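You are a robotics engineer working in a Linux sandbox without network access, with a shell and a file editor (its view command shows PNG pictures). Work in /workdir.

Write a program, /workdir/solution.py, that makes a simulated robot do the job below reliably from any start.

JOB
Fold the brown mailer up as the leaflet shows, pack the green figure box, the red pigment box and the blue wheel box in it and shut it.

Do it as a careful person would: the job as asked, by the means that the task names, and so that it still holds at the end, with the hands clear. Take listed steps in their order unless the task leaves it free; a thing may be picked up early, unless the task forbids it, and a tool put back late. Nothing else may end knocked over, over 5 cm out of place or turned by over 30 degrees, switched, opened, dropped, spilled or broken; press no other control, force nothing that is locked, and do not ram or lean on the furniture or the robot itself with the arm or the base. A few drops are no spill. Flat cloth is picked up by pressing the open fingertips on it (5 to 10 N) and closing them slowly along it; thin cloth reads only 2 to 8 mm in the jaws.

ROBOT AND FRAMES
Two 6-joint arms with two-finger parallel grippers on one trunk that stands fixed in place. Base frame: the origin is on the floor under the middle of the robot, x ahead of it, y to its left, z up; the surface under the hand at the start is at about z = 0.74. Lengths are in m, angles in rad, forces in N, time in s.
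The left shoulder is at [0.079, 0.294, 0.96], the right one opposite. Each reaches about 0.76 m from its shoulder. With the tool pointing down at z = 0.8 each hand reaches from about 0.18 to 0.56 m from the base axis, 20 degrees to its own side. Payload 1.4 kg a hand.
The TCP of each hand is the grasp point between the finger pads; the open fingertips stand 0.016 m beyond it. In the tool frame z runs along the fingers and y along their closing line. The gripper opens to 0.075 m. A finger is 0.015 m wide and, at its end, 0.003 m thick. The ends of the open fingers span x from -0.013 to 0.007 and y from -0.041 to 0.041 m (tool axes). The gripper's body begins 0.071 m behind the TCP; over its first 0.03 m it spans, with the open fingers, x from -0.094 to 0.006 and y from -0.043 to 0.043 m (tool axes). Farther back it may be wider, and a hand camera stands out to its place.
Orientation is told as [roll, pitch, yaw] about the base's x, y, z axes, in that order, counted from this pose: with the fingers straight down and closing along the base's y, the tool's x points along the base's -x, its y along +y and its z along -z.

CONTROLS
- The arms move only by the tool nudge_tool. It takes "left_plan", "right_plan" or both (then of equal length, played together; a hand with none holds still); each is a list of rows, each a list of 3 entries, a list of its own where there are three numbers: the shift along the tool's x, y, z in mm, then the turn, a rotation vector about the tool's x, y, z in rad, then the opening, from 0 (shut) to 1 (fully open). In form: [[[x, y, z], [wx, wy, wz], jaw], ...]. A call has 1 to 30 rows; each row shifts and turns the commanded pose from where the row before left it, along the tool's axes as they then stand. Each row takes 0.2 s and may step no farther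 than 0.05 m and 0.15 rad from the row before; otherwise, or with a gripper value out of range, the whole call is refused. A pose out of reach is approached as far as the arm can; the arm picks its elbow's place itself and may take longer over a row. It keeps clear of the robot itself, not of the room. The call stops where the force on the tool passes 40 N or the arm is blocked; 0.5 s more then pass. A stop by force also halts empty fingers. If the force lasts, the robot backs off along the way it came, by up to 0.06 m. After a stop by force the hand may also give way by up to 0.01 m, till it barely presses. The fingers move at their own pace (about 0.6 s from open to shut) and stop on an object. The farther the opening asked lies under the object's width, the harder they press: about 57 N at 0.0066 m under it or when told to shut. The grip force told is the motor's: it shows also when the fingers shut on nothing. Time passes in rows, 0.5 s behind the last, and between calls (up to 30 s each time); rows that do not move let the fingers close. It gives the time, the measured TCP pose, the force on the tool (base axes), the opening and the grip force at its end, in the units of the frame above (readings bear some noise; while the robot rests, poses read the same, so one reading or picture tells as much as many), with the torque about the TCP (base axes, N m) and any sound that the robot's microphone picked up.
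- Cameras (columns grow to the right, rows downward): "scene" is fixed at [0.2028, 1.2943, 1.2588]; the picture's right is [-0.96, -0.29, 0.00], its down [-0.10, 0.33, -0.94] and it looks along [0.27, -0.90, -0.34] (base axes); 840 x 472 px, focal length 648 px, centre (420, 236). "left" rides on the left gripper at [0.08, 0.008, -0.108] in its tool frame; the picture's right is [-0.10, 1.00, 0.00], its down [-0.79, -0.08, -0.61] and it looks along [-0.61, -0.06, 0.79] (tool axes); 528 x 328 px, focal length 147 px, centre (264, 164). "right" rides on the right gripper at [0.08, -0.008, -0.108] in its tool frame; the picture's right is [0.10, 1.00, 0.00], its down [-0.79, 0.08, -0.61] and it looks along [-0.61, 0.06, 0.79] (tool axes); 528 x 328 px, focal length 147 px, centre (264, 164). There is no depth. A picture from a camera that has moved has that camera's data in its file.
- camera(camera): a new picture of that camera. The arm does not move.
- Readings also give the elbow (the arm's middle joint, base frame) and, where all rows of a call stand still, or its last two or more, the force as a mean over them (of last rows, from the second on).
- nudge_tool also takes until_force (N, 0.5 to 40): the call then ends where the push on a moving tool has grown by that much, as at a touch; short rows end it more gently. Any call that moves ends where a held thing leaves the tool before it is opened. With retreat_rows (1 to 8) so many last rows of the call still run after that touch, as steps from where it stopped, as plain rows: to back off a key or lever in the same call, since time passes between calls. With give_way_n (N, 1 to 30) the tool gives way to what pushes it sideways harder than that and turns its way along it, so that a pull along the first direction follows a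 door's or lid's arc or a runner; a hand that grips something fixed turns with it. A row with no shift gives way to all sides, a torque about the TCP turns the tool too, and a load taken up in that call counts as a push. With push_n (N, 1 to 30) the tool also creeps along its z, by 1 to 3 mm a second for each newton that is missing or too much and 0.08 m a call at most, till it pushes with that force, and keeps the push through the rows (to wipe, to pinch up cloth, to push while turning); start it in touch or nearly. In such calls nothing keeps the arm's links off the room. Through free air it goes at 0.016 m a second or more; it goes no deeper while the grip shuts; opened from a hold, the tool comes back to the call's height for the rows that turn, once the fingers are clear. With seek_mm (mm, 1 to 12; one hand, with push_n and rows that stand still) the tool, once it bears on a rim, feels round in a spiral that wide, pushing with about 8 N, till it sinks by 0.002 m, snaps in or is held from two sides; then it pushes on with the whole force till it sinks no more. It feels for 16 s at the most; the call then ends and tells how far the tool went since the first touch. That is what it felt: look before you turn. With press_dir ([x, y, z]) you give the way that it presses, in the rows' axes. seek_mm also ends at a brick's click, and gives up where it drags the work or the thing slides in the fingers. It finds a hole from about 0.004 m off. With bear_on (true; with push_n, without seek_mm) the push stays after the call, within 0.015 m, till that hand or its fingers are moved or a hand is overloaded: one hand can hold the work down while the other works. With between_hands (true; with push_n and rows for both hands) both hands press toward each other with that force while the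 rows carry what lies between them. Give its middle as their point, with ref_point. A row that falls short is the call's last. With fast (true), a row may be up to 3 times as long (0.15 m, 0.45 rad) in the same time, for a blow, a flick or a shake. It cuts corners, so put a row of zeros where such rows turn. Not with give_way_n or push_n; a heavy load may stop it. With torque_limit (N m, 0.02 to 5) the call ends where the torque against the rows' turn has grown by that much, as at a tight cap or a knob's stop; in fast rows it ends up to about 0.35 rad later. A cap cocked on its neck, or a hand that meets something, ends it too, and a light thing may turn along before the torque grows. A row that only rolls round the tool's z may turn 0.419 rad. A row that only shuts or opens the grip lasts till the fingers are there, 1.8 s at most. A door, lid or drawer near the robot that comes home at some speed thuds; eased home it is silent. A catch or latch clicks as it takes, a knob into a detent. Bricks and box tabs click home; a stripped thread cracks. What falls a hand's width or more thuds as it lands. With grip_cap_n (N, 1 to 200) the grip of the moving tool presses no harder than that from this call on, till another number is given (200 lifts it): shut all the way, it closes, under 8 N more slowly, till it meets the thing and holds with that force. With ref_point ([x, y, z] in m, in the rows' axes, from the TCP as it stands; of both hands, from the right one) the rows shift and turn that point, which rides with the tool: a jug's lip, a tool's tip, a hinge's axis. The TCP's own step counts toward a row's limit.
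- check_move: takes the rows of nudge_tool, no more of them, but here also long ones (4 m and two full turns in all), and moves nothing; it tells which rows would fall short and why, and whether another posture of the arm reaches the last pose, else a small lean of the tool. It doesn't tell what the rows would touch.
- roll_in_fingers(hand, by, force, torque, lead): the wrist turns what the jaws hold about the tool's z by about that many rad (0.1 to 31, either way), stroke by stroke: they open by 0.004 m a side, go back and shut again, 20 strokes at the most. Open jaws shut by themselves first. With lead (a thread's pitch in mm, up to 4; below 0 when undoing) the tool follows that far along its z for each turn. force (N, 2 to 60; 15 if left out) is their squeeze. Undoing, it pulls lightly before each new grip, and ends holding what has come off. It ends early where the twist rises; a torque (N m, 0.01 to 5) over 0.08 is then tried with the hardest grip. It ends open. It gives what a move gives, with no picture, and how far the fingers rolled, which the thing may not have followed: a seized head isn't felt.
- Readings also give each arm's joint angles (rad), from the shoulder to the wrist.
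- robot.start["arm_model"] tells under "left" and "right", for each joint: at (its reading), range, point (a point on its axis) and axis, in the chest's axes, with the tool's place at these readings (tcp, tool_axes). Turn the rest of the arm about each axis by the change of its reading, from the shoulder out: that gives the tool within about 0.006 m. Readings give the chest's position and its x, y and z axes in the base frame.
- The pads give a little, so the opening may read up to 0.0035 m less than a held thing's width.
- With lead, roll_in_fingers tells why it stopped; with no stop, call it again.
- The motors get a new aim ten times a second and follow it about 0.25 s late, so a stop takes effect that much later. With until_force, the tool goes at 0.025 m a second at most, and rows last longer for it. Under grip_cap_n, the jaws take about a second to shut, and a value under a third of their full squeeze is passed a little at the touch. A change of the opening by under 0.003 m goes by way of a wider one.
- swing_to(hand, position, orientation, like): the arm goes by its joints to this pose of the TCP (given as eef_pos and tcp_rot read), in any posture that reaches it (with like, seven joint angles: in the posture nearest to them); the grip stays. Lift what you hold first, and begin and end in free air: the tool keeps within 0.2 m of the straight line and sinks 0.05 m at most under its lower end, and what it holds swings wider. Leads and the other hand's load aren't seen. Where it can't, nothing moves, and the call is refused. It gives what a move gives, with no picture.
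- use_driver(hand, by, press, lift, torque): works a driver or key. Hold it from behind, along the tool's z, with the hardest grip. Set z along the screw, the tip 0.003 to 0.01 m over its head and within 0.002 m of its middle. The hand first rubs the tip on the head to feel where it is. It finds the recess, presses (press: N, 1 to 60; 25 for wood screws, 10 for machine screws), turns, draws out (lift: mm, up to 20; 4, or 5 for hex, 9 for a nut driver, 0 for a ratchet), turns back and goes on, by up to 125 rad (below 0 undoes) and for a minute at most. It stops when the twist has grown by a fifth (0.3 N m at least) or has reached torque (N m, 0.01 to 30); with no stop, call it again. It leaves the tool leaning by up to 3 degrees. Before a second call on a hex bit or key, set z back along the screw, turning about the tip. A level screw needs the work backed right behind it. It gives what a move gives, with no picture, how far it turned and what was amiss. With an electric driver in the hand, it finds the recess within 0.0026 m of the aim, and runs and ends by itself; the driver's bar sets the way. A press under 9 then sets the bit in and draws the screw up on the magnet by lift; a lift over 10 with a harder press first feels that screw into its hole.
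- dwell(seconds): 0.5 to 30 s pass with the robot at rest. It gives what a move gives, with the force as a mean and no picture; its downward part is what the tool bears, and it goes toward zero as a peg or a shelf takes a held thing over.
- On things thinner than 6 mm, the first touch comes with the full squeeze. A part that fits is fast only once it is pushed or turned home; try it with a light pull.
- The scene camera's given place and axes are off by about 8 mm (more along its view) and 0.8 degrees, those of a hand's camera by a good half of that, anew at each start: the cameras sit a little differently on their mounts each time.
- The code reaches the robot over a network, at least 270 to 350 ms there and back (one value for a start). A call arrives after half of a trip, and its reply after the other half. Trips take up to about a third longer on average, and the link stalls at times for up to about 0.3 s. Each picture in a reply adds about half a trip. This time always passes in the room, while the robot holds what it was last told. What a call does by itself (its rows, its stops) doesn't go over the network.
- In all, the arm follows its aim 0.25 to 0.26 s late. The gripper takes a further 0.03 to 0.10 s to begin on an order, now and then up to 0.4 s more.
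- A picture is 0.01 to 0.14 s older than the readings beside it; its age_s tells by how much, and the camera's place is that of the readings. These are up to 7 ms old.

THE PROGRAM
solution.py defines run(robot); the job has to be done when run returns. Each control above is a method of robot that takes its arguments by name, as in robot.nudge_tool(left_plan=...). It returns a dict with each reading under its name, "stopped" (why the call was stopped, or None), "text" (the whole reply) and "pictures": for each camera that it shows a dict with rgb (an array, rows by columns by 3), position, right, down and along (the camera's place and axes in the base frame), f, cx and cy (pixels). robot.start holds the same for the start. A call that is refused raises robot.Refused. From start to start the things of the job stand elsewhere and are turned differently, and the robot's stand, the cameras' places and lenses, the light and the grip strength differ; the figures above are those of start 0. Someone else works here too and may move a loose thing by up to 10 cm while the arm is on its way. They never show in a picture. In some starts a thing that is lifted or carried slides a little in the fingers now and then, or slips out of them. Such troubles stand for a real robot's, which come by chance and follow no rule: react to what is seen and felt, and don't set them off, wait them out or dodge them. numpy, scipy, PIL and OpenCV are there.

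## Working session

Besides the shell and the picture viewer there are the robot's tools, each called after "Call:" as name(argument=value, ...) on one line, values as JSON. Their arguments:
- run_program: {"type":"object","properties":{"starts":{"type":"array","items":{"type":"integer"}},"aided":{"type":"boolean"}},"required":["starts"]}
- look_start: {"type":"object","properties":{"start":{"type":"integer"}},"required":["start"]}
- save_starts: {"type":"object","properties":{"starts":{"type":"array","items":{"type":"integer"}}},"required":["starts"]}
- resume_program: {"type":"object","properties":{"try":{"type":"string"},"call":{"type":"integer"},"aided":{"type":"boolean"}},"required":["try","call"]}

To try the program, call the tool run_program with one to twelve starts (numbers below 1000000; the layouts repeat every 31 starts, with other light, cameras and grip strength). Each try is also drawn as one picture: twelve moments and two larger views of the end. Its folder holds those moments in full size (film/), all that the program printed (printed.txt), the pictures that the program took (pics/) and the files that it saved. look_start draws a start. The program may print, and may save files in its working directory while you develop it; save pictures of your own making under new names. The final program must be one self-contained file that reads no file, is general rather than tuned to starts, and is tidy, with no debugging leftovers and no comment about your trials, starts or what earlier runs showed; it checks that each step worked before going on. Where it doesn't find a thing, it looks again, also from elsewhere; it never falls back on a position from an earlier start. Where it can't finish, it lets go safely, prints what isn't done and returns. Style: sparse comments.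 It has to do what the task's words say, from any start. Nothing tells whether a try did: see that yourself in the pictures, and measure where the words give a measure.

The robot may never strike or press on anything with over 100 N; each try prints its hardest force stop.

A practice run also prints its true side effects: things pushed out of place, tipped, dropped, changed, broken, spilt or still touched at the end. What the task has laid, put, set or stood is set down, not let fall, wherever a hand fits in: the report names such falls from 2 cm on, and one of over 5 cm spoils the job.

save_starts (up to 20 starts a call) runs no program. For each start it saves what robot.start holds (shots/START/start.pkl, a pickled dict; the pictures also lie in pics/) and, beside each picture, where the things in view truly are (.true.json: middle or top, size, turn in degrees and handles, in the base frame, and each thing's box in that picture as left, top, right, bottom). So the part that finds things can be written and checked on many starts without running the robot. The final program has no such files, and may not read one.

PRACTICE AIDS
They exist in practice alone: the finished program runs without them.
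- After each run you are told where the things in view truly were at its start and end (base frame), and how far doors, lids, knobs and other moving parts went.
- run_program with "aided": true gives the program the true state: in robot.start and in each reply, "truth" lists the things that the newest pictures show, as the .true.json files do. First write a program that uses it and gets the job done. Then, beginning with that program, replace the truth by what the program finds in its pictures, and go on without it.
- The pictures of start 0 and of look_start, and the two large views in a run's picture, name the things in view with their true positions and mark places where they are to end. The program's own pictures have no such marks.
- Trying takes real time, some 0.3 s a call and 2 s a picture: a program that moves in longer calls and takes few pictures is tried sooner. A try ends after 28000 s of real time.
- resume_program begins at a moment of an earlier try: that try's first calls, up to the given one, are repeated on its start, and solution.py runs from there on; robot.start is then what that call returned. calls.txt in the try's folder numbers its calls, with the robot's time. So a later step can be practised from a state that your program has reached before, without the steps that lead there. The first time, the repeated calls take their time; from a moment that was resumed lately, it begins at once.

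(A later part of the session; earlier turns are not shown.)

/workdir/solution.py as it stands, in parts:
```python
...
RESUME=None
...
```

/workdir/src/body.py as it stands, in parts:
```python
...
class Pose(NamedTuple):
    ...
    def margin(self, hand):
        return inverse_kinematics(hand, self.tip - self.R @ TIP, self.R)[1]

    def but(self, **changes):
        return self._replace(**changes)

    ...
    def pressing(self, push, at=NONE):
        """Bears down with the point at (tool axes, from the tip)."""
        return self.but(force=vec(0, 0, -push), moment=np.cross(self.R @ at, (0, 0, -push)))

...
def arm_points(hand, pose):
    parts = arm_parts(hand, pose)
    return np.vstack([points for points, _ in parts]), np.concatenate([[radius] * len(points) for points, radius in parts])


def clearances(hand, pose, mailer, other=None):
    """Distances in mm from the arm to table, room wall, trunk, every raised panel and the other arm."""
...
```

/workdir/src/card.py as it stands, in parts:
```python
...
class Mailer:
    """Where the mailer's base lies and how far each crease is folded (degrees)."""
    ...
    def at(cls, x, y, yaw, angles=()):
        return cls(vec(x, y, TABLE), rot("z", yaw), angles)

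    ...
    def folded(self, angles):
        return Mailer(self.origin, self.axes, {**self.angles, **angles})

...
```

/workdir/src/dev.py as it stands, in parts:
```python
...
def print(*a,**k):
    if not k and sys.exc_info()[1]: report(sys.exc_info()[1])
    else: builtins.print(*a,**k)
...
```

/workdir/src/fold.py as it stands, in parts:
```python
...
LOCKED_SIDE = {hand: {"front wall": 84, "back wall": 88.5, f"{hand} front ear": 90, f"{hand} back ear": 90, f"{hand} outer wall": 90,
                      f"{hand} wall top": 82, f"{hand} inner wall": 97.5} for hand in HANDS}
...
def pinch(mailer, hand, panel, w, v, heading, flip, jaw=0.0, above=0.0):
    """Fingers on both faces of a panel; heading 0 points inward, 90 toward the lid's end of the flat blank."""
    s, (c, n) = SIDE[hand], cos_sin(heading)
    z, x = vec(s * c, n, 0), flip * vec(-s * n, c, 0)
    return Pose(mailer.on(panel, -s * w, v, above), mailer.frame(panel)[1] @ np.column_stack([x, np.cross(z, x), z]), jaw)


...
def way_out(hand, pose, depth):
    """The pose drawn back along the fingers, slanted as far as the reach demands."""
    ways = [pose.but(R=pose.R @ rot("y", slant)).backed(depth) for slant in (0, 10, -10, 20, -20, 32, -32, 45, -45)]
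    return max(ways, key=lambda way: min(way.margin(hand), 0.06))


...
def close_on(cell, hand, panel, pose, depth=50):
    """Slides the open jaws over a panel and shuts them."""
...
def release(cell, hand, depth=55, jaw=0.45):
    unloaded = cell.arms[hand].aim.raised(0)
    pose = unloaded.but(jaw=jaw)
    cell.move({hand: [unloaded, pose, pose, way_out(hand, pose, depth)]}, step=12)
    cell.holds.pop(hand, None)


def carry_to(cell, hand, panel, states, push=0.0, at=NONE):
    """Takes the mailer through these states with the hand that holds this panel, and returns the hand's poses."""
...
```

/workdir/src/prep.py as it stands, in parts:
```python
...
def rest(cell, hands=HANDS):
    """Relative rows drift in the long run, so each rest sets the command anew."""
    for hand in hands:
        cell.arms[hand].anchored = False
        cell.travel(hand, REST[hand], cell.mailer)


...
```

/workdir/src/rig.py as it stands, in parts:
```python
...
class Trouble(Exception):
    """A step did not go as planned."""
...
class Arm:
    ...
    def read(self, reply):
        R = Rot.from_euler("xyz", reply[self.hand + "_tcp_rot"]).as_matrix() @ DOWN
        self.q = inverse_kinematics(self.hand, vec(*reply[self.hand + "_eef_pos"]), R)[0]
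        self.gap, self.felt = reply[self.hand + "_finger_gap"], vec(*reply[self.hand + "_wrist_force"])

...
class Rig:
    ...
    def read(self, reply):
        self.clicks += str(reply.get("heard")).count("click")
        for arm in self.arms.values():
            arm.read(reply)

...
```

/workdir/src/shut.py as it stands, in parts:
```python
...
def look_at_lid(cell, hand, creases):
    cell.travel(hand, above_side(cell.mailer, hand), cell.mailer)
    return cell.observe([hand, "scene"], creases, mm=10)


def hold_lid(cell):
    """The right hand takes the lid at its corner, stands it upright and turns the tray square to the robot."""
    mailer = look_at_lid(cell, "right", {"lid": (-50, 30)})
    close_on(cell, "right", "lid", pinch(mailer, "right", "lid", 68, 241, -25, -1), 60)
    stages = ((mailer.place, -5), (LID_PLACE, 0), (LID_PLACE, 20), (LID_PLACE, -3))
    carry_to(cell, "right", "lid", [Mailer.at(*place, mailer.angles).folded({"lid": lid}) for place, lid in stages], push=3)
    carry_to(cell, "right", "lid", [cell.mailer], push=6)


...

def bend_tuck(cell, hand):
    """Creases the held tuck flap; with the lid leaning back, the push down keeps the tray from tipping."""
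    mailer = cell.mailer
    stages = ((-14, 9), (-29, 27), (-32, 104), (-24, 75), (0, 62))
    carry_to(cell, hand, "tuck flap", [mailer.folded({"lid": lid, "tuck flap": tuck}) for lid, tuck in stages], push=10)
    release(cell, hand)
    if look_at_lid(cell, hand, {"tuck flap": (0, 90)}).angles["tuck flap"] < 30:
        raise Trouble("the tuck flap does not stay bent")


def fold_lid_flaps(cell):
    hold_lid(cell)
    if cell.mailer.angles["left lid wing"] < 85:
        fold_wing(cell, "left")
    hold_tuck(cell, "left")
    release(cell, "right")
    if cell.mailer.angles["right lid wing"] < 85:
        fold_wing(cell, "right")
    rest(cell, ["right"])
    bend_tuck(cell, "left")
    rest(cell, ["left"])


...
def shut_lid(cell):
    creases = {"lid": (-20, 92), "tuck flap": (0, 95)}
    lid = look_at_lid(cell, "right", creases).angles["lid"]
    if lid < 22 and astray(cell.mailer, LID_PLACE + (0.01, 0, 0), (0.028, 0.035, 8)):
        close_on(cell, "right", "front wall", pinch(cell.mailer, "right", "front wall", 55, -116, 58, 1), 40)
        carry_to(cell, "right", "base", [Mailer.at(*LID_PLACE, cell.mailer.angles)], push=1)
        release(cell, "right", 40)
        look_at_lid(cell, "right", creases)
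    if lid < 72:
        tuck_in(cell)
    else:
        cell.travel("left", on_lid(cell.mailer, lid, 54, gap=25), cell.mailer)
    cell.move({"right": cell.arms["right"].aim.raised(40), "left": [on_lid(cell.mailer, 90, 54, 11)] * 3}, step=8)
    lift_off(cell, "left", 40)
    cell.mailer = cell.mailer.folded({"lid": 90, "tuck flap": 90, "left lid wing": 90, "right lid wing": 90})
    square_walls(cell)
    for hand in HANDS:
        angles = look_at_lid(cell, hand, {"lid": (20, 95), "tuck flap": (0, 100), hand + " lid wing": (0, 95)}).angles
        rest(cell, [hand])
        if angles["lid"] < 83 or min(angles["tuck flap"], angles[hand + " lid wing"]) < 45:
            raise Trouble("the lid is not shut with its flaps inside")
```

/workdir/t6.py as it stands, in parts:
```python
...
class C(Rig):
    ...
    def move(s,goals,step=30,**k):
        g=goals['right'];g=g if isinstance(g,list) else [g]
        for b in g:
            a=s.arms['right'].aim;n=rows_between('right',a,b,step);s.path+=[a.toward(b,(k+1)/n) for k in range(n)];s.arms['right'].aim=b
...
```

```bash
cd /workdir; sed -n '/^== 8 /,$p' runs/154_start244/log.txt | sed 's/ GRE.*//' | cut -c1-150; echo; grep -h -B1 -A3 "== bend_tuck" runs/1[34]*/log.txt | sed 's/ GRE.*//' | tail -12; ./x 'bend_tuck(c,"left")' -r 154_start244:bend_tuckl -s carry_to
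```

```text
== 8 502 t1149.8
 est-true -6.5,0.1,-0.8 l-6 rwt-6 riw+6 s0.73
 est-true -4.7,6.4,-0.3 l-5 rwt-6 riw+6 s0.70
close_on R69,131,154 e1,2,-4 F-0,2,-1 g2.4 rlw:5
carry_to R24,99,176 e2,5,-4 F1,-0,1 g2.4 l:2 rlw:3 M:432,-1,-91,0
carry_to R72,77,176 e4,5,-5 F1,-0,4 g2.4 
 est-true -3.3,-0.1,0.1 l-7 rwt-6 riw+6 s0.67
fold_wing L-60,-13,189 e1,-1,1 F1,1,-1 llw:88 M:433,-3,-91,0
 est-true -5.1,-2.2,0.2 l-7 rwt-6 riw+6 s0.66
== hold_tuckl 521 t1210.5
 est-true -5.6,-1.8,0.0 l-7 rwt-6 riw+6 s0.67
close_on L-66,81,229 e-0,-2,-2 F-0,1,0 g2 
hold_tuck L-67,82,229 e-1,-1,-2 F-1,0,6 g2 
release R113,72,204 e1,0,0 F-0,-1,1 g34 
 est-true -5.4,1.5,-0.8 l-6 liw+5 rwt-6 riw+6 s0.71
fold_wing R61,-12,188 e-0,-0,0 F-0,1,-1 l:-2 tf:4 rlw:88 M:431,-4,-90,0
 est-true -5.5,1.0,-0.5 l-6 rwt-6 riw+5 s0.74
== bend_tuckl 539 t1265.3
carry_to L-66,15,168 e-3,-17,-41 F0,1,1 g2.4 liw:93 l:88 fw:89 tf:16 M:445,-2,-91,44
release L-117,21,214 e1,-1,-0 F1,0,-1 g34 l:41 tf:23 M:461,0,-96,0
 est-true -2.9,-1.1,0.2 l-22 tf+54 rwt-5 s0.47
## 8 461,0,-96 fw:89 l:41 tf:23 llw:88 rlw:88
== 9 546 t1288.3
== end 546 t1288.3

--
 est-true -1.6,16.7,1.7 l-7 lwt-6 rwt-7 riw+7 s0.72
== bend_tuckl 536 t1293.3
carry_to L-65,35,214 e-1,2,3 F-0,1,8 g2.2 l:6 tf:62 M:419,-16,-94,0
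release L-118,22,217 e-0,-1,-0 F1,-0,-0 g34 tf:50
 est-true -0.8,16.1,2.8 l-6 lwt-6 liw+6 rwt-7 s0.74
--
 est-true -1.8,-1.9,-0.2 l-7 lwt-6 rwt-8 riw+7 s0.76
== bend_tuckl 496 t1167.0
carry_to L-67,36,213 e-3,2,0 F1,1,7 g2.1 l:6 tf:62 M:424,2,-90,0
release L-119,25,220 e-1,1,2 F0,-0,-1 g34 tf:50
 est-true -1.3,-1.2,0.4 l-7 lwt-6 liw+6 rwt-7 s0.75
resume 154_start244 539
```

```bash
cd /workdir && python - <<'E'
p='src/shut.py';s=open(p).read()
a=s.index('def bend_tuck');b=s.index('def fold_lid_flaps')
s=s[:a]+'''def hold_tray(cell):
    pose = pinch(cell.mailer, "right", "front wall", 55, -116, 58, 1)
    close_on(cell, "right", "front wall", pose, 40)
    return pose


def bend_tuck(cell):
    """The left hand leans the lid back and creases the tuck flap, while the right keeps the tray from tipping."""
    mailer = cell.mailer
    cell.move({"right": hold_tray(cell).pressing(3)})
    stages = [mailer.folded({"lid": lid, "tuck flap": tuck}) for lid, tuck in ((-14, 9), (-29, 27), (-32, 104), (-24, 75), (0, 62))]
    carry_to(cell, "left", "tuck flap", stages[:2], push=10)
    release(cell, "right", 40)
    rest(cell, ["right"])
    carry_to(cell, "left", "tuck flap", stages[2:], push=10)
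    release(cell, "left")
    angles = look_at_lid(cell, "left", {"lid": (-20, 70), "tuck flap": (0, 90)}).angles
    if angles["tuck flap"] < 30 or angles["lid"] > 28:
        raise Trouble("the tuck flap does not stay bent")


'''+s[b:]
s=s.replace('''    rest(cell, ["right"])
    bend_tuck(cell, "left")''','''    bend_tuck(cell)''')
s=s.replace('''        close_on(cell, "right", "front wall", pinch(cell.mailer, "right", "front wall", 55, -116, 58, 1), 40)
''','''        hold_tray(cell)
''')
s=s.replace('{"lid": (-50, 30)}','{"lid": (-50, 45)}')
s=s.replace('"""The left hand leans the lid back and creases the tuck flap, while the right keeps the tray from tipping."""','"""Creases the held tuck flap. The tray is held until the lid leans back; from there the push down keeps it from tipping."""')
open(p,'w').write(s)
E
python - <<'E'
exec(open('lib.py').read())
for place in ((0.424,0,-90),(0.405,-0.015,-94),(0.44,0.012,-87)):
    M=Mailer.at(*place,{**LOCKED_SIDE['left'],**LOCKED_SIDE['right'],'lid':-8,'left lid wing':90,'right lid wing':90})
    R=pinch(M,"right","front wall",55,-116,58,1)
    for lid,t in ((-8,0),(-14,9),(-29,27),(-32,104)):
        S=M.folded({'lid':lid,'tuck flap':t});L=pinch(S,'left','tuck flap',66,292,-12,-1)
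        print(place,lid,[ (round(P.margin('right'),2),{k:round(v) for k,v in clearances('right',P,S,arm_points('left',L)).items() if v<25 and 'front' not in k}) for P in (R,way_out('right',R.but(jaw=.6),40))])
E
for f in runs/1[2-4]*/log.txt; do sed -n '/^== 8 /,/== bend_tuck/p' $f | grep -o ' l:[-0-9]*' | tail -1; done | sort | uniq -c | tr '\n' ' '; grep -c . runs/154_start244/calls.txt; sed -n 533,540p runs/154_start244/calls.txt
```

```text
(0.424, 0, -90) -8 [(np.float64(0.89), {'right outer wall': 25, 'right wall top': 19, 'right inner wall': 19}), (np.float64(0.89), {'right wall top': 20, 'right inner wall': 20})]
(0.424, 0, -90) -14 [(np.float64(0.89), {'right outer wall': 25, 'right wall top': 19, 'right inner wall': 19}), (np.float64(0.89), {'right wall top': 20, 'right inner wall': 20})]
(0.424, 0, -90) -29 [(np.float64(0.89), {'right outer wall': 25, 'right wall top': 19, 'right inner wall': 19}), (np.float64(0.89), {'right wall top': 20, 'right inner wall': 20})]
(0.424, 0, -90) -32 [(np.float64(0.89), {'right outer wall': 25, 'right wall top': 19, 'right inner wall': 19}), (np.float64(0.89), {'right wall top': 20, 'right inner wall': 20})]
(0.405, -0.015, -94) -8 [(np.float64(0.76), {'right outer wall': 25, 'right wall top': 19, 'right inner wall': 19}), (np.float64(0.76), {'right wall top': 20, 'right inner wall': 20})]
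(0.405, -0.015, -94) -14 [(np.float64(0.76), {'right outer wall': 25, 'right wall top': 19, 'right inner wall': 19}), (np.float64(0.76), {'right wall top': 20, 'right inner wall': 20})]
(0.405, -0.015, -94) -29 [(np.float64(0.76), {'right outer wall': 25, 'right wall top': 19, 'right inner wall': 19}), (np.float64(0.76), {'right wall top': 20, 'right inner wall': 20})]
(0.405, -0.015, -94) -32 [(np.float64(0.76), {'right outer wall': 25, 'right wall top': 19, 'right inner wall': 19}), (np.float64(0.76), {'right wall top': 20, 'right inner wall': 20})]
(0.44, 0.012, -87) -8 [(np.float64(1.01), {'right outer wall': 25, 'right wall top': 19, 'right inner wall': 19}), (np.float64(1.01), {'right wall top': 20, 'right inner wall': 20})]
(0.44, 0.012, -87) -14 [(np.float64(1.01), {'right outer wall': 25, 'right wall top': 19, 'right inner wall': 19}), (np.float64(1.01), {'right wall top': 20, 'right inner wall': 20})]
(0.44, 0.012, -87) -29 [(np.float64(1.01), {'right outer wall': 25, 'right wall top': 19, 'right inner wall': 19}), (np.float64(1.01), {'right wall top': 20, 'right inner wall': 20})]
(0.44, 0.012, -87) -32 [(np.float64(1.01), {'right outer wall': 25, 'right wall top': 19, 'right inner wall': 19}), (np.float64(1.01), {'right wall top': 20, 'right inner wall': 20})]
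      6  l:-0      15  l:-1       7  l:-2       4  l:0       6  l:1       5  l:2 546
533 1249.0 s nudge_tool
534 1253.9 s nudge_tool
535 1259.0 s nudge_tool
536 1259.4 s camera
537 1259.9 s camera
538 1264.2 s nudge_tool
539 1265.3 s swing_to
540 1272.2 s nudge_tool
```

```bash
cd /workdir && ./x 'bend_tuck(c);rest(c,["left"]);digest(8);chain(c,9,10,1)' -r 154_start244:bend_tuckl@537
```

```text
resume 154_start244 537
```

Call:
resume_program(try="154_start244", call=537, aided=true)

```text
start 244: the program ran to its end; ended at 1388 s after 51 calls; force stops 0; side effects: none; picture: runs/155_start244/film.png
truly, at the start (base frame, m): brown mailer middle [0.486, 0.202, 0.741], turned 28.0 degrees; green figure box middle [0.233, -0.131, 0.748], turned -81.0 degrees; brown mailer inside top [0.484, 0.205, 0.743], turned 28.0 degrees; red pigment box middle [0.399, -0.124, 0.748], turned -113.0 degrees; blue wheel box middle [0.503, -0.235, 0.748], turned 105.0 degrees; brown mailer left front ear middle [0.419, 0.056, 0.741], turned to -0.0 degrees (shut 90.0, open 0.0); brown mailer left wall top middle [0.327, 0.116, 0.741], turned to 0.0 degrees (shut 90.0, open 0.0); brown mailer left inner wall middle [0.293, 0.097, 0.741], turned to 0.0 degrees (shut 90.0, open 0.0); brown mailer left back ear middle [0.327, 0.226, 0.741], turned to 0.0 degrees (shut 90.0, open 0.0); brown mailer left outer wall middle [0.363, 0.135, 0.741], turned to 0.0 degrees (shut 90.0, open 0.0); brown mailer left lid wing middle [0.288, 0.316, 0.741], turned to 0.0 degrees (shut 90.0, open 0.0); brown mailer back wall middle [0.439, 0.288, 0.741], turned to -0.0 degrees (shut 90.0, open 0.0); brown mailer lid middle [0.393, 0.373, 0.741], turned to -0.0 degrees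 (shut 90.0, open 0.0); brown mailer front wall middle [0.532, 0.116, 0.741], turned to 0.0 degrees (shut 90.0, open 0.0); brown mailer tuck flap middle [0.349, 0.454, 0.741], turned to -0.0 degrees (shut 90.0, open 0.0); brown mailer right back ear middle [0.552, 0.347, 0.741], turned to 0.0 degrees (shut 90.0, open 0.0)
truly, at the end (base frame, m): brown mailer right wall top middle [0.424, -0.098, 0.815], turned to 87.4 degrees (shut 90.0, open 0.0); brown mailer right outer wall middle [0.424, -0.101, 0.778], turned to 89.6 degrees (shut 90.0, open 0.0); brown mailer right inner wall middle [0.424, -0.094, 0.779], turned to 92.1 degrees (shut 90.0, open 0.0); brown mailer left wall top middle [0.425, 0.103, 0.815], turned to 86.6 degrees (shut 90.0, open 0.0); brown mailer lid middle [0.425, 0.002, 0.812], turned to 91.2 degrees (shut 90.0, open 0.0); brown mailer left outer wall middle [0.425, 0.106, 0.778], turned to 89.6 degrees (shut 90.0, open 0.0); brown mailer left lid wing middle [0.426, 0.095, 0.785], turned to 89.2 degrees (shut 90.0, open 0.0); brown mailer left inner wall middle [0.425, 0.099, 0.779], turned to 92.8 degrees (shut 90.0, open 0.0); brown mailer front wall middle [0.363, 0.003, 0.778], turned to 89.3 degrees (shut 90.0, open 0.0)
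truly, parts that move: brown mailer left front ear turns from 90 (shut) to 0 (open) degrees: -0 at the start, -0 to 165.8 on the way, 89.6 at the end; brown mailer left wall top turns from 90 (shut) to 0 (open) degrees: 0 at the start, 0 to 89.4 on the way, 86.6 at the end; brown mailer left inner wall turns from 90 (shut) to 0 (open) degrees: 0 at the start, 0 to 109.4 on the way, 92.8 at the end; brown mailer left back ear turns from 90 (shut) to 0 (open) degrees: 0 at the start, -11.8 to 121.5 on the way, 89.5 at the end; brown mailer left outer wall turns from 90 (shut) to 0 (open) degrees: 0 at the start, -0.2 to 90.5 on the way, 89.6 at the end; brown mailer left lid wing turns from 90 (shut) to 0 (open) degrees: 0 at the start, 0 to 89.2 on the way, 89.2 at the end; brown mailer back wall turns from 90 (shut) to 0 (open) degrees: -0 at the start, -0.1 to 148.7 on the way, 91 at the end; brown mailer lid turns from 90 (shut) to 0 (open) degrees: -0 at the start, -59 to 93.7 on the way, 91.2 at the end
```

```bash
cd /workdir; sed 's/ GRE.*//' runs/155*/log.txt | cut -c1-150
```

```text
start lfe:90 lwt:87 liw:92 lbe:90 low:90 llw:88 bw:84 fw:84 tf:4 rbe:90 rlw:88 row:90 rfe:90 rwt:88 riw:92 M:431,-4,-90,0
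== bend_tuck 537 t1259.9
close_on R57,-71,45 e2,-3,-11 F2,-2,1 g2.4 M:429,-4,-90,0
bend_tuck R56,-70,45 e1,-3,-11 F2,0,3 g2.4 l:-2
carry_to L-66,125,214 e-2,3,-2 F0,-0,9 g2 l:-23 tf:29
release R79,-75,78 e3,-4,-12 F-0,-0,-1 g33 
carry_to L-65,34,211 e-1,2,2 F0,0,7 g2 l:6 tf:67 M:427,-4,-90,0
release L-116,20,214 e1,-1,-1 F0,1,-1 g34 tf:52
 est-true -3.4,0.3,-0.4 l-7 rwt-6 s0.70
## 8 427,-4,-90 fw:84 bw:84 l:4 tf:52 lfe:90 lbe:90 llw:87 low:90 lwt:87 liw:93 rfe:90 rbe:90 rlw:88 row:90 rwt:88 riw:92
 est-true -4.5,0.1,-0.9 l-7 rwt-6 riw+5 s0.74
turn_tuck_un R-1,-37,182 e-1,3,3 F-1,1,2 l:31 tf:69
turn_tuck_un R-1,-43,171 e-1,-2,0 F-1,0,1 l:35 tf:74
turn_tuck_un R-1,-42,162 e-1,-4,-0 F1,0,2 tf:81
turn_tuck_un R1,-35,153 e1,-1,-2 F-0,-1,3 tf:93
turn_tuck_un R-0,-27,149 e-0,2,2 F2,-1,3 l:32 tf:104
 est-true -5.1,0.2,-1.0 l-6 rwt-5 riw+5 s0.63
tuck_in L-1,53,125 e-1,8,0 F-1,3,2 
tuck_in L-2,47,120 e-2,6,-4 F0,5,2 R2,-37,142 e2,-8,-8 F-0,-2,0 bw:86 l:36 tf:102
tuck_in L-2,46,119 e-2,10,-2 F-0,3,2 R2,-37,138 e2,0,-1 F1,-2,2 tf:104
tuck_in L-2,42,117 e-2,12,0 F-0,4,3 R2,-42,128 e2,2,2 F1,-3,2 l:42
tuck_in L-0,33,113 e-0,8,1 F-0,4,4 R1,-52,109 e1,-3,-4 F1,-2,-0 l:52
tuck_in L2,25,111 e2,4,4 F-0,2,3 R2,-56,95 e2,-2,-4 F1,-2,-0 l:59
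tuck_in L4,19,108 e4,2,6 F-1,3,4 R2,-56,82 e2,-1,-2 F2,-3,-1 l:65 tf:108
 est-true -8.3,-2.4,-1.1 rwt-5 s0.59
tuck_in L-3,-6,80 e-3,-17,-9 F-0,4,9 R-1,-70,102 e-1,-1,-0 F-0,0,-1 bw:89 l:94 tf:86 M:411,2,-89,0
shut_lid L-4,-6,78 e-4,-16,-2 F-3,-1,13 R-1,-70,143 e-1,-0,1 F1,-1,-1 
lift_off L0,8,118 e0,-2,-2 F0,1,-0 M:414,0,-90,0
square_walls L-1,88,106 e-1,-1,-4 F-1,-3,-0 R-0,-95,109 e-0,-1,-1 F0,1,0 bw:91 l:91 fw:89 tf:88 M:425,2,-90,0
 est-true -5.3,1.2,-0.6 llw-13 rwt-5 riw+5 s0.70
 est-true -7.9,-0.5,-0.4 llw-12 rlw-14 rwt-5 riw+5 s0.69
## 9 425,2,-90 fw:89 bw:91 l:91 tf:88
== 10 588 t1387.7
== end 588 t1387.7
```

```bash
cd /workdir && ./final && grep -c "RESUME\|pickle\|truth\|open(" solution.py; python -c "import solution" && cp solution.py bak/solution_156.py && cp -r src bak/src_156
```

```text
0
```

Call:
run_program(starts=[275,215,216,217,218,219,220,221,222,223,224,225])

```text
start 275: the program ran to its end; ended at 1467 s after 630 calls; force stops 0; side effects: none; picture: runs/156_start275/film.png
truly, at the start (base frame, m): brown mailer middle [0.486, 0.202, 0.741], turned 28.0 degrees; green figure box middle [0.233, -0.131, 0.748], turned -81.0 degrees; brown mailer inside top [0.484, 0.205, 0.743], turned 28.0 degrees; red pigment box middle [0.399, -0.123, 0.748], turned -113.0 degrees; blue wheel box middle [0.503, -0.235, 0.748], turned 105.0 degrees; brown mailer left inner wall middle [0.293, 0.098, 0.741], turned to 0.0 degrees (shut 90.0, open 0.0); brown mailer left wall top middle [0.327, 0.116, 0.741], turned to 0.0 degrees (shut 90.0, open 0.0); brown mailer left outer wall middle [0.362, 0.135, 0.741], turned to 0.0 degrees (shut 90.0, open 0.0); brown mailer left back ear middle [0.327, 0.226, 0.741], turned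 to 0.0 degrees (shut 90.0, open 0.0); brown mailer left front ear middle [0.419, 0.056, 0.741], turned to -0.0 degrees (shut 90.0, open 0.0); brown mailer left lid wing middle [0.288, 0.316, 0.741], turned to 0.0 degrees (shut 90.0, open 0.0); brown mailer back wall middle [0.439, 0.288, 0.741], turned to -0.0 degrees (shut 90.0, open 0.0); brown mailer front wall middle [0.532, 0.116, 0.741], turned to 0.0 degrees (shut 90.0, open 0.0); brown mailer lid middle [0.393, 0.373, 0.741], turned to -0.0 degrees (shut 90.0, open 0.0)
truly, at the end (base frame, m): brown mailer right wall top middle [0.424, -0.095, 0.815], turned to 89.2 degrees (shut 90.0, open 0.0); brown mailer right outer wall middle [0.424, -0.098, 0.778], turned to 89.6 degrees (shut 90.0, open 0.0); brown mailer right inner wall middle [0.424, -0.091, 0.779], turned to 90.2 degrees (shut 90.0, open 0.0); brown mailer left wall top middle [0.429, 0.106, 0.815], turned to 86.5 degrees (shut 90.0, open 0.0); brown mailer lid middle [0.426, 0.006, 0.812], turned to 91.1 degrees (shut 90.0, open 0.0); brown mailer left outer wall middle [0.429, 0.109, 0.778], turned to 89.6 degrees (shut 90.0, open 0.0); brown mailer left lid wing middle [0.43, 0.098, 0.785], turned to 89.2 degrees (shut 90.0, open 0.0); brown mailer left inner wall middle [0.428, 0.102, 0.779], turned to 92.9 degrees (shut 90.0, open 0.0); brown mailer front wall middle [0.364, 0.007, 0.778], turned to 89.3 degrees (shut 90.0, open 0.0)
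truly, parts that move: brown mailer left inner wall turns from 90 (shut) to 0 (open) degrees: 0 at the start, 0 to 109.2 on the way, 92.9 at the end; brown mailer left wall top turns from 90 (shut) to 0 (open) degrees: 0 at the start, -0.1 to 90.7 on the way, 86.5 at the end; brown mailer left outer wall turns from 90 (shut) to 0 (open) degrees: 0 at the start, -0.2 to 90.4 on the way, 89.6 at the end; brown mailer left back ear turns from 90 (shut) to 0 (open) degrees: 0 at the start, -11.5 to 119.5 on the way, 89.5 at the end; brown mailer left front ear turns from 90 (shut) to 0 (open) degrees: -0 at the start, -0 to 169.3 on the way, 89.6 at the end; brown mailer left lid wing turns from 90 (shut) to 0 (open) degrees: 0 at the start, 0 to 89.2 on the way, 89.2 at the end; brown mailer back wall turns from 90 (shut) to 0 (open) degrees: -0 at the start, -0.1 to 148 on the way, 91 at the end; brown mailer front wall turns from 90 (shut) to 0 (open) degrees: 0 at the start, 0 to 93.7 on the way, 89.3 at the end
The mailer is folded, packed and shut.

start 215: the program ran to its end; ended at 1320 s after 547 calls; force stops 0; side effects: none; picture: runs/156_start215/film.png
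truly, at the start (base frame, m): brown mailer middle [0.428, 0.084, 0.741], turned -31.0 degrees; green figure box middle [0.315, -0.237, 0.748], turned -70.0 degrees; brown mailer inside top [0.43, 0.087, 0.743], turned -31.0 degrees; red pigment box middle [0.719, -0.209, 0.748], turned 85.0 degrees; blue wheel box middle [0.514, -0.283, 0.748], turned 5.0 degrees; brown mailer left front ear middle [0.269, 0.066, 0.741], turned to -0.0 degrees (shut 90.0, open 0.0); brown mailer left outer wall middle [0.308, 0.156, 0.741], turned to -0.0 degrees (shut 90.0, open 0.0); brown mailer left wall top middle [0.273, 0.176, 0.741], turned to 0.0 degrees (shut 90.0, open 0.0); brown mailer front wall middle [0.378, 0.0, 0.741], turned to 0.0 degrees (shut 90.0, open 0.0); brown mailer left inner wall middle [0.24, 0.196, 0.741], turned to 0.0 degrees (shut 90.0, open 0.0); brown mailer right front ear middle [0.488, -0.065, 0.741], turned to -0.0 degrees (shut 90.0, open 0.0); brown mailer left back ear middle [0.368, 0.232, 0.741], turned to 0.0 degrees (shut 90.0, open 0.0); brown mailer back wall middle [0.478, 0.168, 0.741], turned to -0.0 degrees (shut 90.0, open 0.0); brown mailer right outer wall middle [0.548, 0.012, 0.741], turned to 0.0 degrees (shut 90.0, open 0.0); brown mailer right wall top middle [0.582, -0.009, 0.741], turned to 0.0 degrees (shut 90.0, open 0.0); brown mailer left lid wing middle [0.425, 0.312, 0.741], turned to 0.0 degrees (shut 90.0, open 0.0)
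truly, at the end (base frame, m): brown mailer right wall top middle [0.428, -0.104, 0.815], turned to 88.3 degrees (shut 90.0, open 0.0); brown mailer right outer wall middle [0.428, -0.108, 0.778], turned to 89.6 degrees (shut 90.0, open 0.0); brown mailer right inner wall middle [0.428, -0.1, 0.779], turned to 91.1 degrees (shut 90.0, open 0.0); brown mailer left wall top middle [0.429, 0.096, 0.815], turned to 86.5 degrees (shut 90.0, open 0.0); brown mailer lid middle [0.429, -0.004, 0.812], turned to 91.3 degrees (shut 90.0, open 0.0); brown mailer left outer wall middle [0.43, 0.1, 0.778], turned to 89.6 degrees (shut 90.0, open 0.0); brown mailer left lid wing middle [0.431, 0.088, 0.785], turned to 89.2 degrees (shut 90.0, open 0.0); brown mailer left inner wall middle [0.429, 0.092, 0.779], turned to 93.0 degrees (shut 90.0, open 0.0); brown mailer front wall middle [0.367, -0.004, 0.778], turned to 89.5 degrees (shut 90.0, open 0.0)
truly, parts that move: brown mailer left front ear turns from 90 (shut) to 0 (open) degrees: -0 at the start, -0 to 166.9 on the way, 89.6 at the end; brown mailer left outer wall turns from 90 (shut) to 0 (open) degrees: -0 at the start, -0.1 to 90.4 on the way, 89.6 at the end; brown mailer left wall top turns from 90 (shut) to 0 (open) degrees: 0 at the start, 0 to 90.3 on the way, 86.5 at the end; brown mailer front wall turns from 90 (shut) to 0 (open) degrees: 0 at the start, 0 to 94.1 on the way, 89.5 at the end; brown mailer left inner wall turns from 90 (shut) to 0 (open) degrees: 0 at the start, 0 to 109.9 on the way, 93 at the end; brown mailer right front ear turns from 90 (shut) to 0 (open) degrees: -0 at the start, -0 to 167.6 on the way, 89.6 at the end; brown mailer left back ear turns from 90 (shut) to 0 (open) degrees: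 0 at the start, -11.1 to 120.9 on the way, 89.5 at the end; brown mailer back wall turns from 90 (shut) to 0 (open) degrees: -0 at the start, -0.2 to 147.7 on the way, 90.8 at the end
The mailer is folded, packed and shut.

start 216: the program ran to its end; ended at 1210 s after 522 calls; force stops 0; side effects: none; picture: runs/156_start216/film.png
truly, at the start (base frame, m): brown mailer middle [0.393, 0.214, 0.741], turned -72.0 degrees; green figure box middle [0.341, -0.248, 0.748], turned -20.0 degrees; brown mailer inside top [0.397, 0.215, 0.743], turned -72.0 degrees; red pigment box middle [0.307, -0.045, 0.748], turned 180.0 degrees; blue wheel box middle [0.535, -0.087, 0.748], turned -172.0 degrees; brown mailer front wall middle [0.3, 0.184, 0.741], turned to 0.0 degrees (shut 90.0, open 0.0); brown mailer right front ear middle [0.34, 0.063, 0.741], turned to -0.0 degrees (shut 90.0, open 0.0); brown mailer right inner wall middle [0.46, 0.005, 0.741], turned to 0.0 degrees (shut 90.0, open 0.0); brown mailer right wall top middle [0.448, 0.043, 0.741], turned to 0.0 degrees (shut 90.0, open 0.0); brown mailer right outer wall middle [0.436, 0.081, 0.741], turned to 0.0 degrees (shut 90.0, open 0.0); brown mailer left front ear middle [0.262, 0.306, 0.741], turned to -0.0 degrees (shut 90.0, open 0.0); brown mailer left outer wall middle [0.351, 0.347, 0.741], turned to 0.0 degrees (shut 90.0, open 0.0); brown mailer back wall middle [0.487, 0.244, 0.741], turned to -0.0 degrees (shut 90.0, open 0.0); brown mailer right back ear middle [0.524, 0.122, 0.741], turned to 0.0 degrees (shut 90.0, open 0.0); brown mailer left wall top middle [0.339, 0.385, 0.741], turned to 0.0 degrees (shut 90.0, open 0.0); brown mailer left back ear middle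 [0.446, 0.365, 0.741], turned to 0.0 degrees (shut 90.0, open 0.0)
truly, at the end (base frame, m): brown mailer right wall top middle [0.395, -0.088, 0.815], turned to 88.8 degrees (shut 90.0, open 0.0); brown mailer right outer wall middle [0.395, -0.092, 0.778], turned to 89.6 degrees (shut 90.0, open 0.0); brown mailer right lid wing middle [0.397, -0.081, 0.785], turned to 89.2 degrees (shut 90.0, open 0.0); brown mailer right inner wall middle [0.395, -0.085, 0.779], turned to 90.7 degrees (shut 90.0, open 0.0); brown mailer left wall top middle [0.394, 0.112, 0.815], turned to 83.1 degrees (shut 90.0, open 0.0); brown mailer left outer wall middle [0.394, 0.115, 0.778], turned to 89.7 degrees (shut 90.0, open 0.0); brown mailer left lid wing middle [0.396, 0.104, 0.785], turned to 89.2 degrees (shut 90.0, open 0.0); brown mailer left inner wall middle [0.394, 0.108, 0.779], turned to 96.3 degrees (shut 90.0, open 0.0); brown mailer lid middle [0.395, 0.012, 0.812], turned to 91.8 degrees (shut 90.0, open 0.0); brown mailer front wall middle [0.333, 0.011, 0.778], turned to 90.0 degrees (shut 90.0, open 0.0)
truly, parts that move: brown mailer front wall turns from 90 (shut) to 0 (open) degrees: 0 at the start, 0 to 93.5 on the way, 90 at the end; brown mailer right front ear turns from 90 (shut) to 0 (open) degrees: -0 at the start, -0 to 168.7 on the way, 89.6 at the end; brown mailer right inner wall turns from 90 (shut) to 0 (open) degrees: 0 at the start, 0 to 110 on the way, 90.7 at the end; brown mailer right wall top turns from 90 (shut) to 0 (open) degrees: 0 at the start, 0 to 98.9 on the way, 88.8 at the end; brown mailer right outer wall turns from 90 (shut) to 0 (open) degrees: 0 at the start, 0 to 90.3 on the way, 89.6 at the end; brown mailer left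 front ear turns from 90 (shut) to 0 (open) degrees: -0 at the start, -0 to 168.8 on the way, 89.6 at the end; brown mailer left outer wall turns from 90 (shut) to 0 (open) degrees: 0 at the start, -0.3 to 90.3 on the way, 89.7 at the end; brown mailer back wall turns from 90 (shut) to 0 (open) degrees: -0 at the start, -0 to 148.9 on the way, 90.4 at the end
The mailer is folded, packed and shut.

start 217: the program ran to its end; ended at 1229 s after 517 calls; force stops 0; side effects: none; picture: runs/156_start217/film.png
truly, at the start (base frame, m): brown mailer middle [0.447, 0.229, 0.741], turned -88.0 degrees; green figure box middle [0.452, -0.269, 0.748], turned 14.0 degrees; brown mailer inside top [0.451, 0.229, 0.743], turned -88.0 degrees; red pigment box middle [0.625, 0.008, 0.748], turned -155.0 degrees; blue wheel box middle [0.608, -0.127, 0.748], turned -157.0 degrees; brown mailer front wall middle [0.349, 0.226, 0.741], turned to 0.0 degrees (shut 90.0, open 0.0); brown mailer left front ear middle [0.346, 0.353, 0.741], turned to -0.0 degrees (shut 90.0, open 0.0); brown mailer right front ear middle [0.355, 0.098, 0.741], turned to -0.0 degrees (shut 90.0, open 0.0); brown mailer left outer wall middle [0.442, 0.369, 0.741], turned to 0.0 degrees (shut 90.0, open 0.0); brown mailer right outer wall middle [0.452, 0.089, 0.741], turned to 0.0 degrees (shut 90.0, open 0.0); brown mailer back wall middle [0.545, 0.233, 0.741], turned to -0.0 degrees (shut 90.0, open 0.0); brown mailer left wall top middle [0.44, 0.409, 0.741], turned to 0.0 degrees (shut 90.0, open 0.0); brown mailer right wall top middle [0.454, 0.05, 0.741], turned to 0.0 degrees (shut 90.0, open 0.0); brown mailer left back ear middle [0.539, 0.36, 0.741], turned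 to 0.0 degrees (shut 90.0, open 0.0); brown mailer right back ear middle [0.548, 0.105, 0.741], turned to 0.0 degrees (shut 90.0, open 0.0); brown mailer left inner wall middle [0.439, 0.448, 0.741], turned to 0.0 degrees (shut 90.0, open 0.0)
truly, at the end (base frame, m): brown mailer right wall top middle [0.416, -0.097, 0.815], turned to 88.9 degrees (shut 90.0, open 0.0); brown mailer right outer wall middle [0.416, -0.1, 0.778], turned to 89.6 degrees (shut 90.0, open 0.0); brown mailer right inner wall middle [0.416, -0.093, 0.779], turned to 90.6 degrees (shut 90.0, open 0.0); brown mailer left wall top middle [0.409, 0.103, 0.815], turned to 87.9 degrees (shut 90.0, open 0.0); brown mailer lid middle [0.413, 0.003, 0.812], turned to 91.0 degrees (shut 90.0, open 0.0); brown mailer left outer wall middle [0.409, 0.106, 0.778], turned to 89.6 degrees (shut 90.0, open 0.0); brown mailer left lid wing middle [0.411, 0.095, 0.785], turned to 89.2 degrees (shut 90.0, open 0.0); brown mailer left inner wall middle [0.409, 0.099, 0.779], turned to 91.6 degrees (shut 90.0, open 0.0); brown mailer front wall middle [0.351, 0.001, 0.778], turned to 89.3 degrees (shut 90.0, open 0.0); brown mailer back wall middle [0.474, 0.005, 0.778], turned to 91.0 degrees (shut 90.0, open 0.0)
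truly, parts that move: brown mailer front wall turns from 90 (shut) to 0 (open) degrees: 0 at the start, 0 to 93.3 on the way, 89.3 at the end; brown mailer left front ear turns from 90 (shut) to 0 (open) degrees: -0 at the start, -0 to 167.7 on the way, 89.6 at the end; brown mailer right front ear turns from 90 (shut) to 0 (open) degrees: -0 at the start, -0 to 167.8 on the way, 89.6 at the end; brown mailer left outer wall turns from 90 (shut) to 0 (open) degrees: 0 at the start, -0.3 to 90.3 on the way, 89.6 at the end; brown mailer right outer wall turns from 90 (shut) to 0 (open) degrees: 0 at the start, -0.1 to 89.9 on the way, 89.6 at the end; brown mailer back wall turns from 90 (shut) to 0 (open) degrees: -0 at the start, -0.1 to 148 on the way, 91 at the end; brown mailer left wall top turns from 90 (shut) to 0 (open) degrees: 0 at the start, 0 to 90.5 on the way, 87.9 at the end; brown mailer right wall top turns from 90 (shut) to 0 (open) degrees: 0 at the start, 0 to 98.4 on the way, 88.9 at the end
The mailer is folded, packed and shut.

start 218: the program ran to its end; ended at 1261 s after 538 calls; force stops 0; side effects: none; picture: runs/156_start218/film.png
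truly, at the start (base frame, m): brown mailer middle [0.431, 0.276, 0.741], turned -57.0 degrees; green figure box middle [0.295, -0.232, 0.748], turned 125.0 degrees; brown mailer inside top [0.434, 0.278, 0.743], turned -57.0 degrees; red pigment box middle [0.395, -0.161, 0.748], turned 93.0 degrees; blue wheel box middle [0.492, -0.067, 0.748], turned -57.0 degrees; brown mailer front wall middle [0.348, 0.223, 0.741], turned to 0.0 degrees (shut 90.0, open 0.0); brown mailer left front ear middle [0.28, 0.331, 0.741], turned to -0.0 degrees (shut 90.0, open 0.0); brown mailer right front ear middle [0.418, 0.116, 0.741], turned to -0.0 degrees (shut 90.0, open 0.0); brown mailer left outer wall middle [0.355, 0.394, 0.741], turned to 0.0 degrees (shut 90.0, open 0.0); brown mailer left wall top middle [0.334, 0.428, 0.741], turned to 0.0 degrees (shut 90.0, open 0.0); brown mailer right outer wall middle [0.506, 0.158, 0.741], turned to 0.0 degrees (shut 90.0, open 0.0); brown mailer back wall middle [0.513, 0.329, 0.741], turned to -0.0 degrees (shut 90.0, open 0.0); brown mailer left inner wall middle [0.313, 0.461, 0.741], turned to 0.0 degrees (shut 90.0, open 0.0); brown mailer right wall top middle [0.527, 0.124, 0.741], turned to 0.0 degrees (shut 90.0, open 0.0); brown mailer left back ear middle [0.443, 0.436, 0.741], turned to 0.0 degrees (shut 90.0, open 0.0); brown mailer right back ear middle [0.581, 0.22, 0.741], turned to 0.0 degrees (shut 90.0, open 0.0)
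truly, at the end (base frame, m): brown mailer right wall top middle [0.421, -0.1, 0.815], turned to 88.8 degrees (shut 90.0, open 0.0); brown mailer right outer wall middle [0.421, -0.103, 0.778], turned to 89.6 degrees (shut 90.0, open 0.0); brown mailer right inner wall middle [0.421, -0.096, 0.779], turned to 90.7 degrees (shut 90.0, open 0.0); brown mailer left wall top middle [0.425, 0.1, 0.815], turned to 87.6 degrees (shut 90.0, open 0.0); brown mailer left outer wall middle [0.425, 0.104, 0.778], turned to 89.6 degrees (shut 90.0, open 0.0); brown mailer lid middle [0.423, 0.0, 0.812], turned to 91.2 degrees (shut 90.0, open 0.0); brown mailer left lid wing middle [0.426, 0.092, 0.785], turned to 89.2 degrees (shut 90.0, open 0.0); brown mailer left inner wall middle [0.425, 0.096, 0.779], turned to 91.9 degrees (shut 90.0, open 0.0); brown mailer front wall middle [0.361, 0.001, 0.778], turned to 89.3 degrees (shut 90.0, open 0.0)
truly, parts that move: brown mailer front wall turns from 90 (shut) to 0 (open) degrees: 0 at the start, 0 to 94.6 on the way, 89.3 at the end; brown mailer left front ear turns from 90 (shut) to 0 (open) degrees: -0 at the start, -0 to 167.3 on the way, 89.6 at the end; brown mailer right front ear turns from 90 (shut) to 0 (open) degrees: -0 at the start, -0 to 170.6 on the way, 89.7 at the end; brown mailer left outer wall turns from 90 (shut) to 0 (open) degrees: 0 at the start, -0.3 to 90.3 on the way, 89.6 at the end; brown mailer left wall top turns from 90 (shut) to 0 (open) degrees: 0 at the start, -0.3 to 90.6 on the way, 87.6 at the end; brown mailer right outer wall turns from 90 (shut) to 0 (open) degrees: 0 at the start, 0 to 90 on the way, 89.6 at the end; brown mailer back wall turns from 90 (shut) to 0 (open) degrees: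 -0 at the start, -0.1 to 147.8 on the way, 91 at the end; brown mailer left inner wall turns from 90 (shut) to 0 (open) degrees: 0 at the start, 0 to 109.7 on the way, 91.9 at the end
The mailer is folded, packed and shut.

start 219: the program ran to its end; ended at 1289 s after 540 calls; force stops 0; side effects: none; picture: runs/156_start219/film.png
truly, at the start (base frame, m): brown mailer middle [0.431, 0.234, 0.741], turned -121.0 degrees; green figure box middle [0.629, -0.152, 0.748], turned -55.0 degrees; brown mailer inside top [0.434, 0.231, 0.743], turned -121.0 degrees; red pigment box middle [0.442, -0.215, 0.748], turned -139.0 degrees; blue wheel box middle [0.426, -0.121, 0.748], turned 175.0 degrees; brown mailer right front ear middle [0.282, 0.173, 0.741], turned to -0.0 degrees (shut 90.0, open 0.0); brown mailer front wall middle [0.347, 0.283, 0.741], turned to 0.0 degrees (shut 90.0, open 0.0); brown mailer right outer wall middle [0.359, 0.113, 0.741], turned to 0.0 degrees (shut 90.0, open 0.0); brown mailer right wall top middle [0.339, 0.079, 0.741], turned to 0.0 degrees (shut 90.0, open 0.0); brown mailer right inner wall middle [0.319, 0.045, 0.741], turned to 0.0 degrees (shut 90.0, open 0.0); brown mailer right back ear middle [0.448, 0.074, 0.741], turned to 0.0 degrees (shut 90.0, open 0.0); brown mailer back wall middle [0.515, 0.183, 0.741], turned to -0.0 degrees (shut 90.0, open 0.0); brown mailer left front ear middle [0.413, 0.393, 0.741], turned to -0.0 degrees (shut 90.0, open 0.0); brown mailer left outer wall middle [0.502, 0.354, 0.741], turned to 0.0 degrees (shut 90.0, open 0.0); brown mailer left wall top middle [0.522, 0.388, 0.741], turned to 0.0 degrees (shut 90.0, open 0.0); brown mailer left back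 ear middle [0.579, 0.294, 0.741], turned to 0.0 degrees (shut 90.0, open 0.0)
truly, at the end (base frame, m): brown mailer right wall top middle [0.429, -0.093, 0.815], turned to 86.1 degrees (shut 90.0, open 0.0); brown mailer right outer wall middle [0.429, -0.097, 0.778], turned to 89.6 degrees (shut 90.0, open 0.0); brown mailer right inner wall middle [0.429, -0.089, 0.779], turned to 93.3 degrees (shut 90.0, open 0.0); brown mailer left wall top middle [0.428, 0.107, 0.815], turned to 84.1 degrees (shut 90.0, open 0.0); brown mailer lid middle [0.43, 0.007, 0.812], turned to 91.7 degrees (shut 90.0, open 0.0); brown mailer left outer wall middle [0.428, 0.11, 0.778], turned to 89.7 degrees (shut 90.0, open 0.0); brown mailer left lid wing middle [0.43, 0.099, 0.785], turned to 89.2 degrees (shut 90.0, open 0.0); brown mailer left inner wall middle [0.428, 0.103, 0.779], turned to 95.3 degrees (shut 90.0, open 0.0); brown mailer front wall middle [0.367, 0.007, 0.778], turned to 89.3 degrees (shut 90.0, open 0.0); brown mailer tuck flap middle [0.37, 0.007, 0.777], turned to 87.9 degrees (shut 90.0, open 0.0)
truly, parts that move: brown mailer right front ear turns from 90 (shut) to 0 (open) degrees: -0 at the start, -0 to 165.4 on the way, 89.5 at the end; brown mailer front wall turns from 90 (shut) to 0 (open) degrees: 0 at the start, 0 to 93.4 on the way, 89.3 at the end; brown mailer right outer wall turns from 90 (shut) to 0 (open) degrees: 0 at the start, 0 to 89.9 on the way, 89.6 at the end; brown mailer right wall top turns from 90 (shut) to 0 (open) degrees: 0 at the start, 0 to 98 on the way, 86.1 at the end; brown mailer right inner wall turns from 90 (shut) to 0 (open) degrees: 0 at the start, 0 to 102.5 on the way, 93.3 at the end; brown mailer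 right back ear turns from 90 (shut) to 0 (open) degrees: 0 at the start, -29.9 to 89.6 on the way, 89.6 at the end; brown mailer back wall turns from 90 (shut) to 0 (open) degrees: -0 at the start, -0.1 to 148.7 on the way, 90.5 at the end; brown mailer left front ear turns from 90 (shut) to 0 (open) degrees: -0 at the start, -0 to 163.1 on the way, 89.6 at the end
The mailer is folded, packed and shut.

start 220: the program ran to its end; ended at 1233 s after 530 calls; force stops 0; side effects: none; picture: runs/156_start220/film.png
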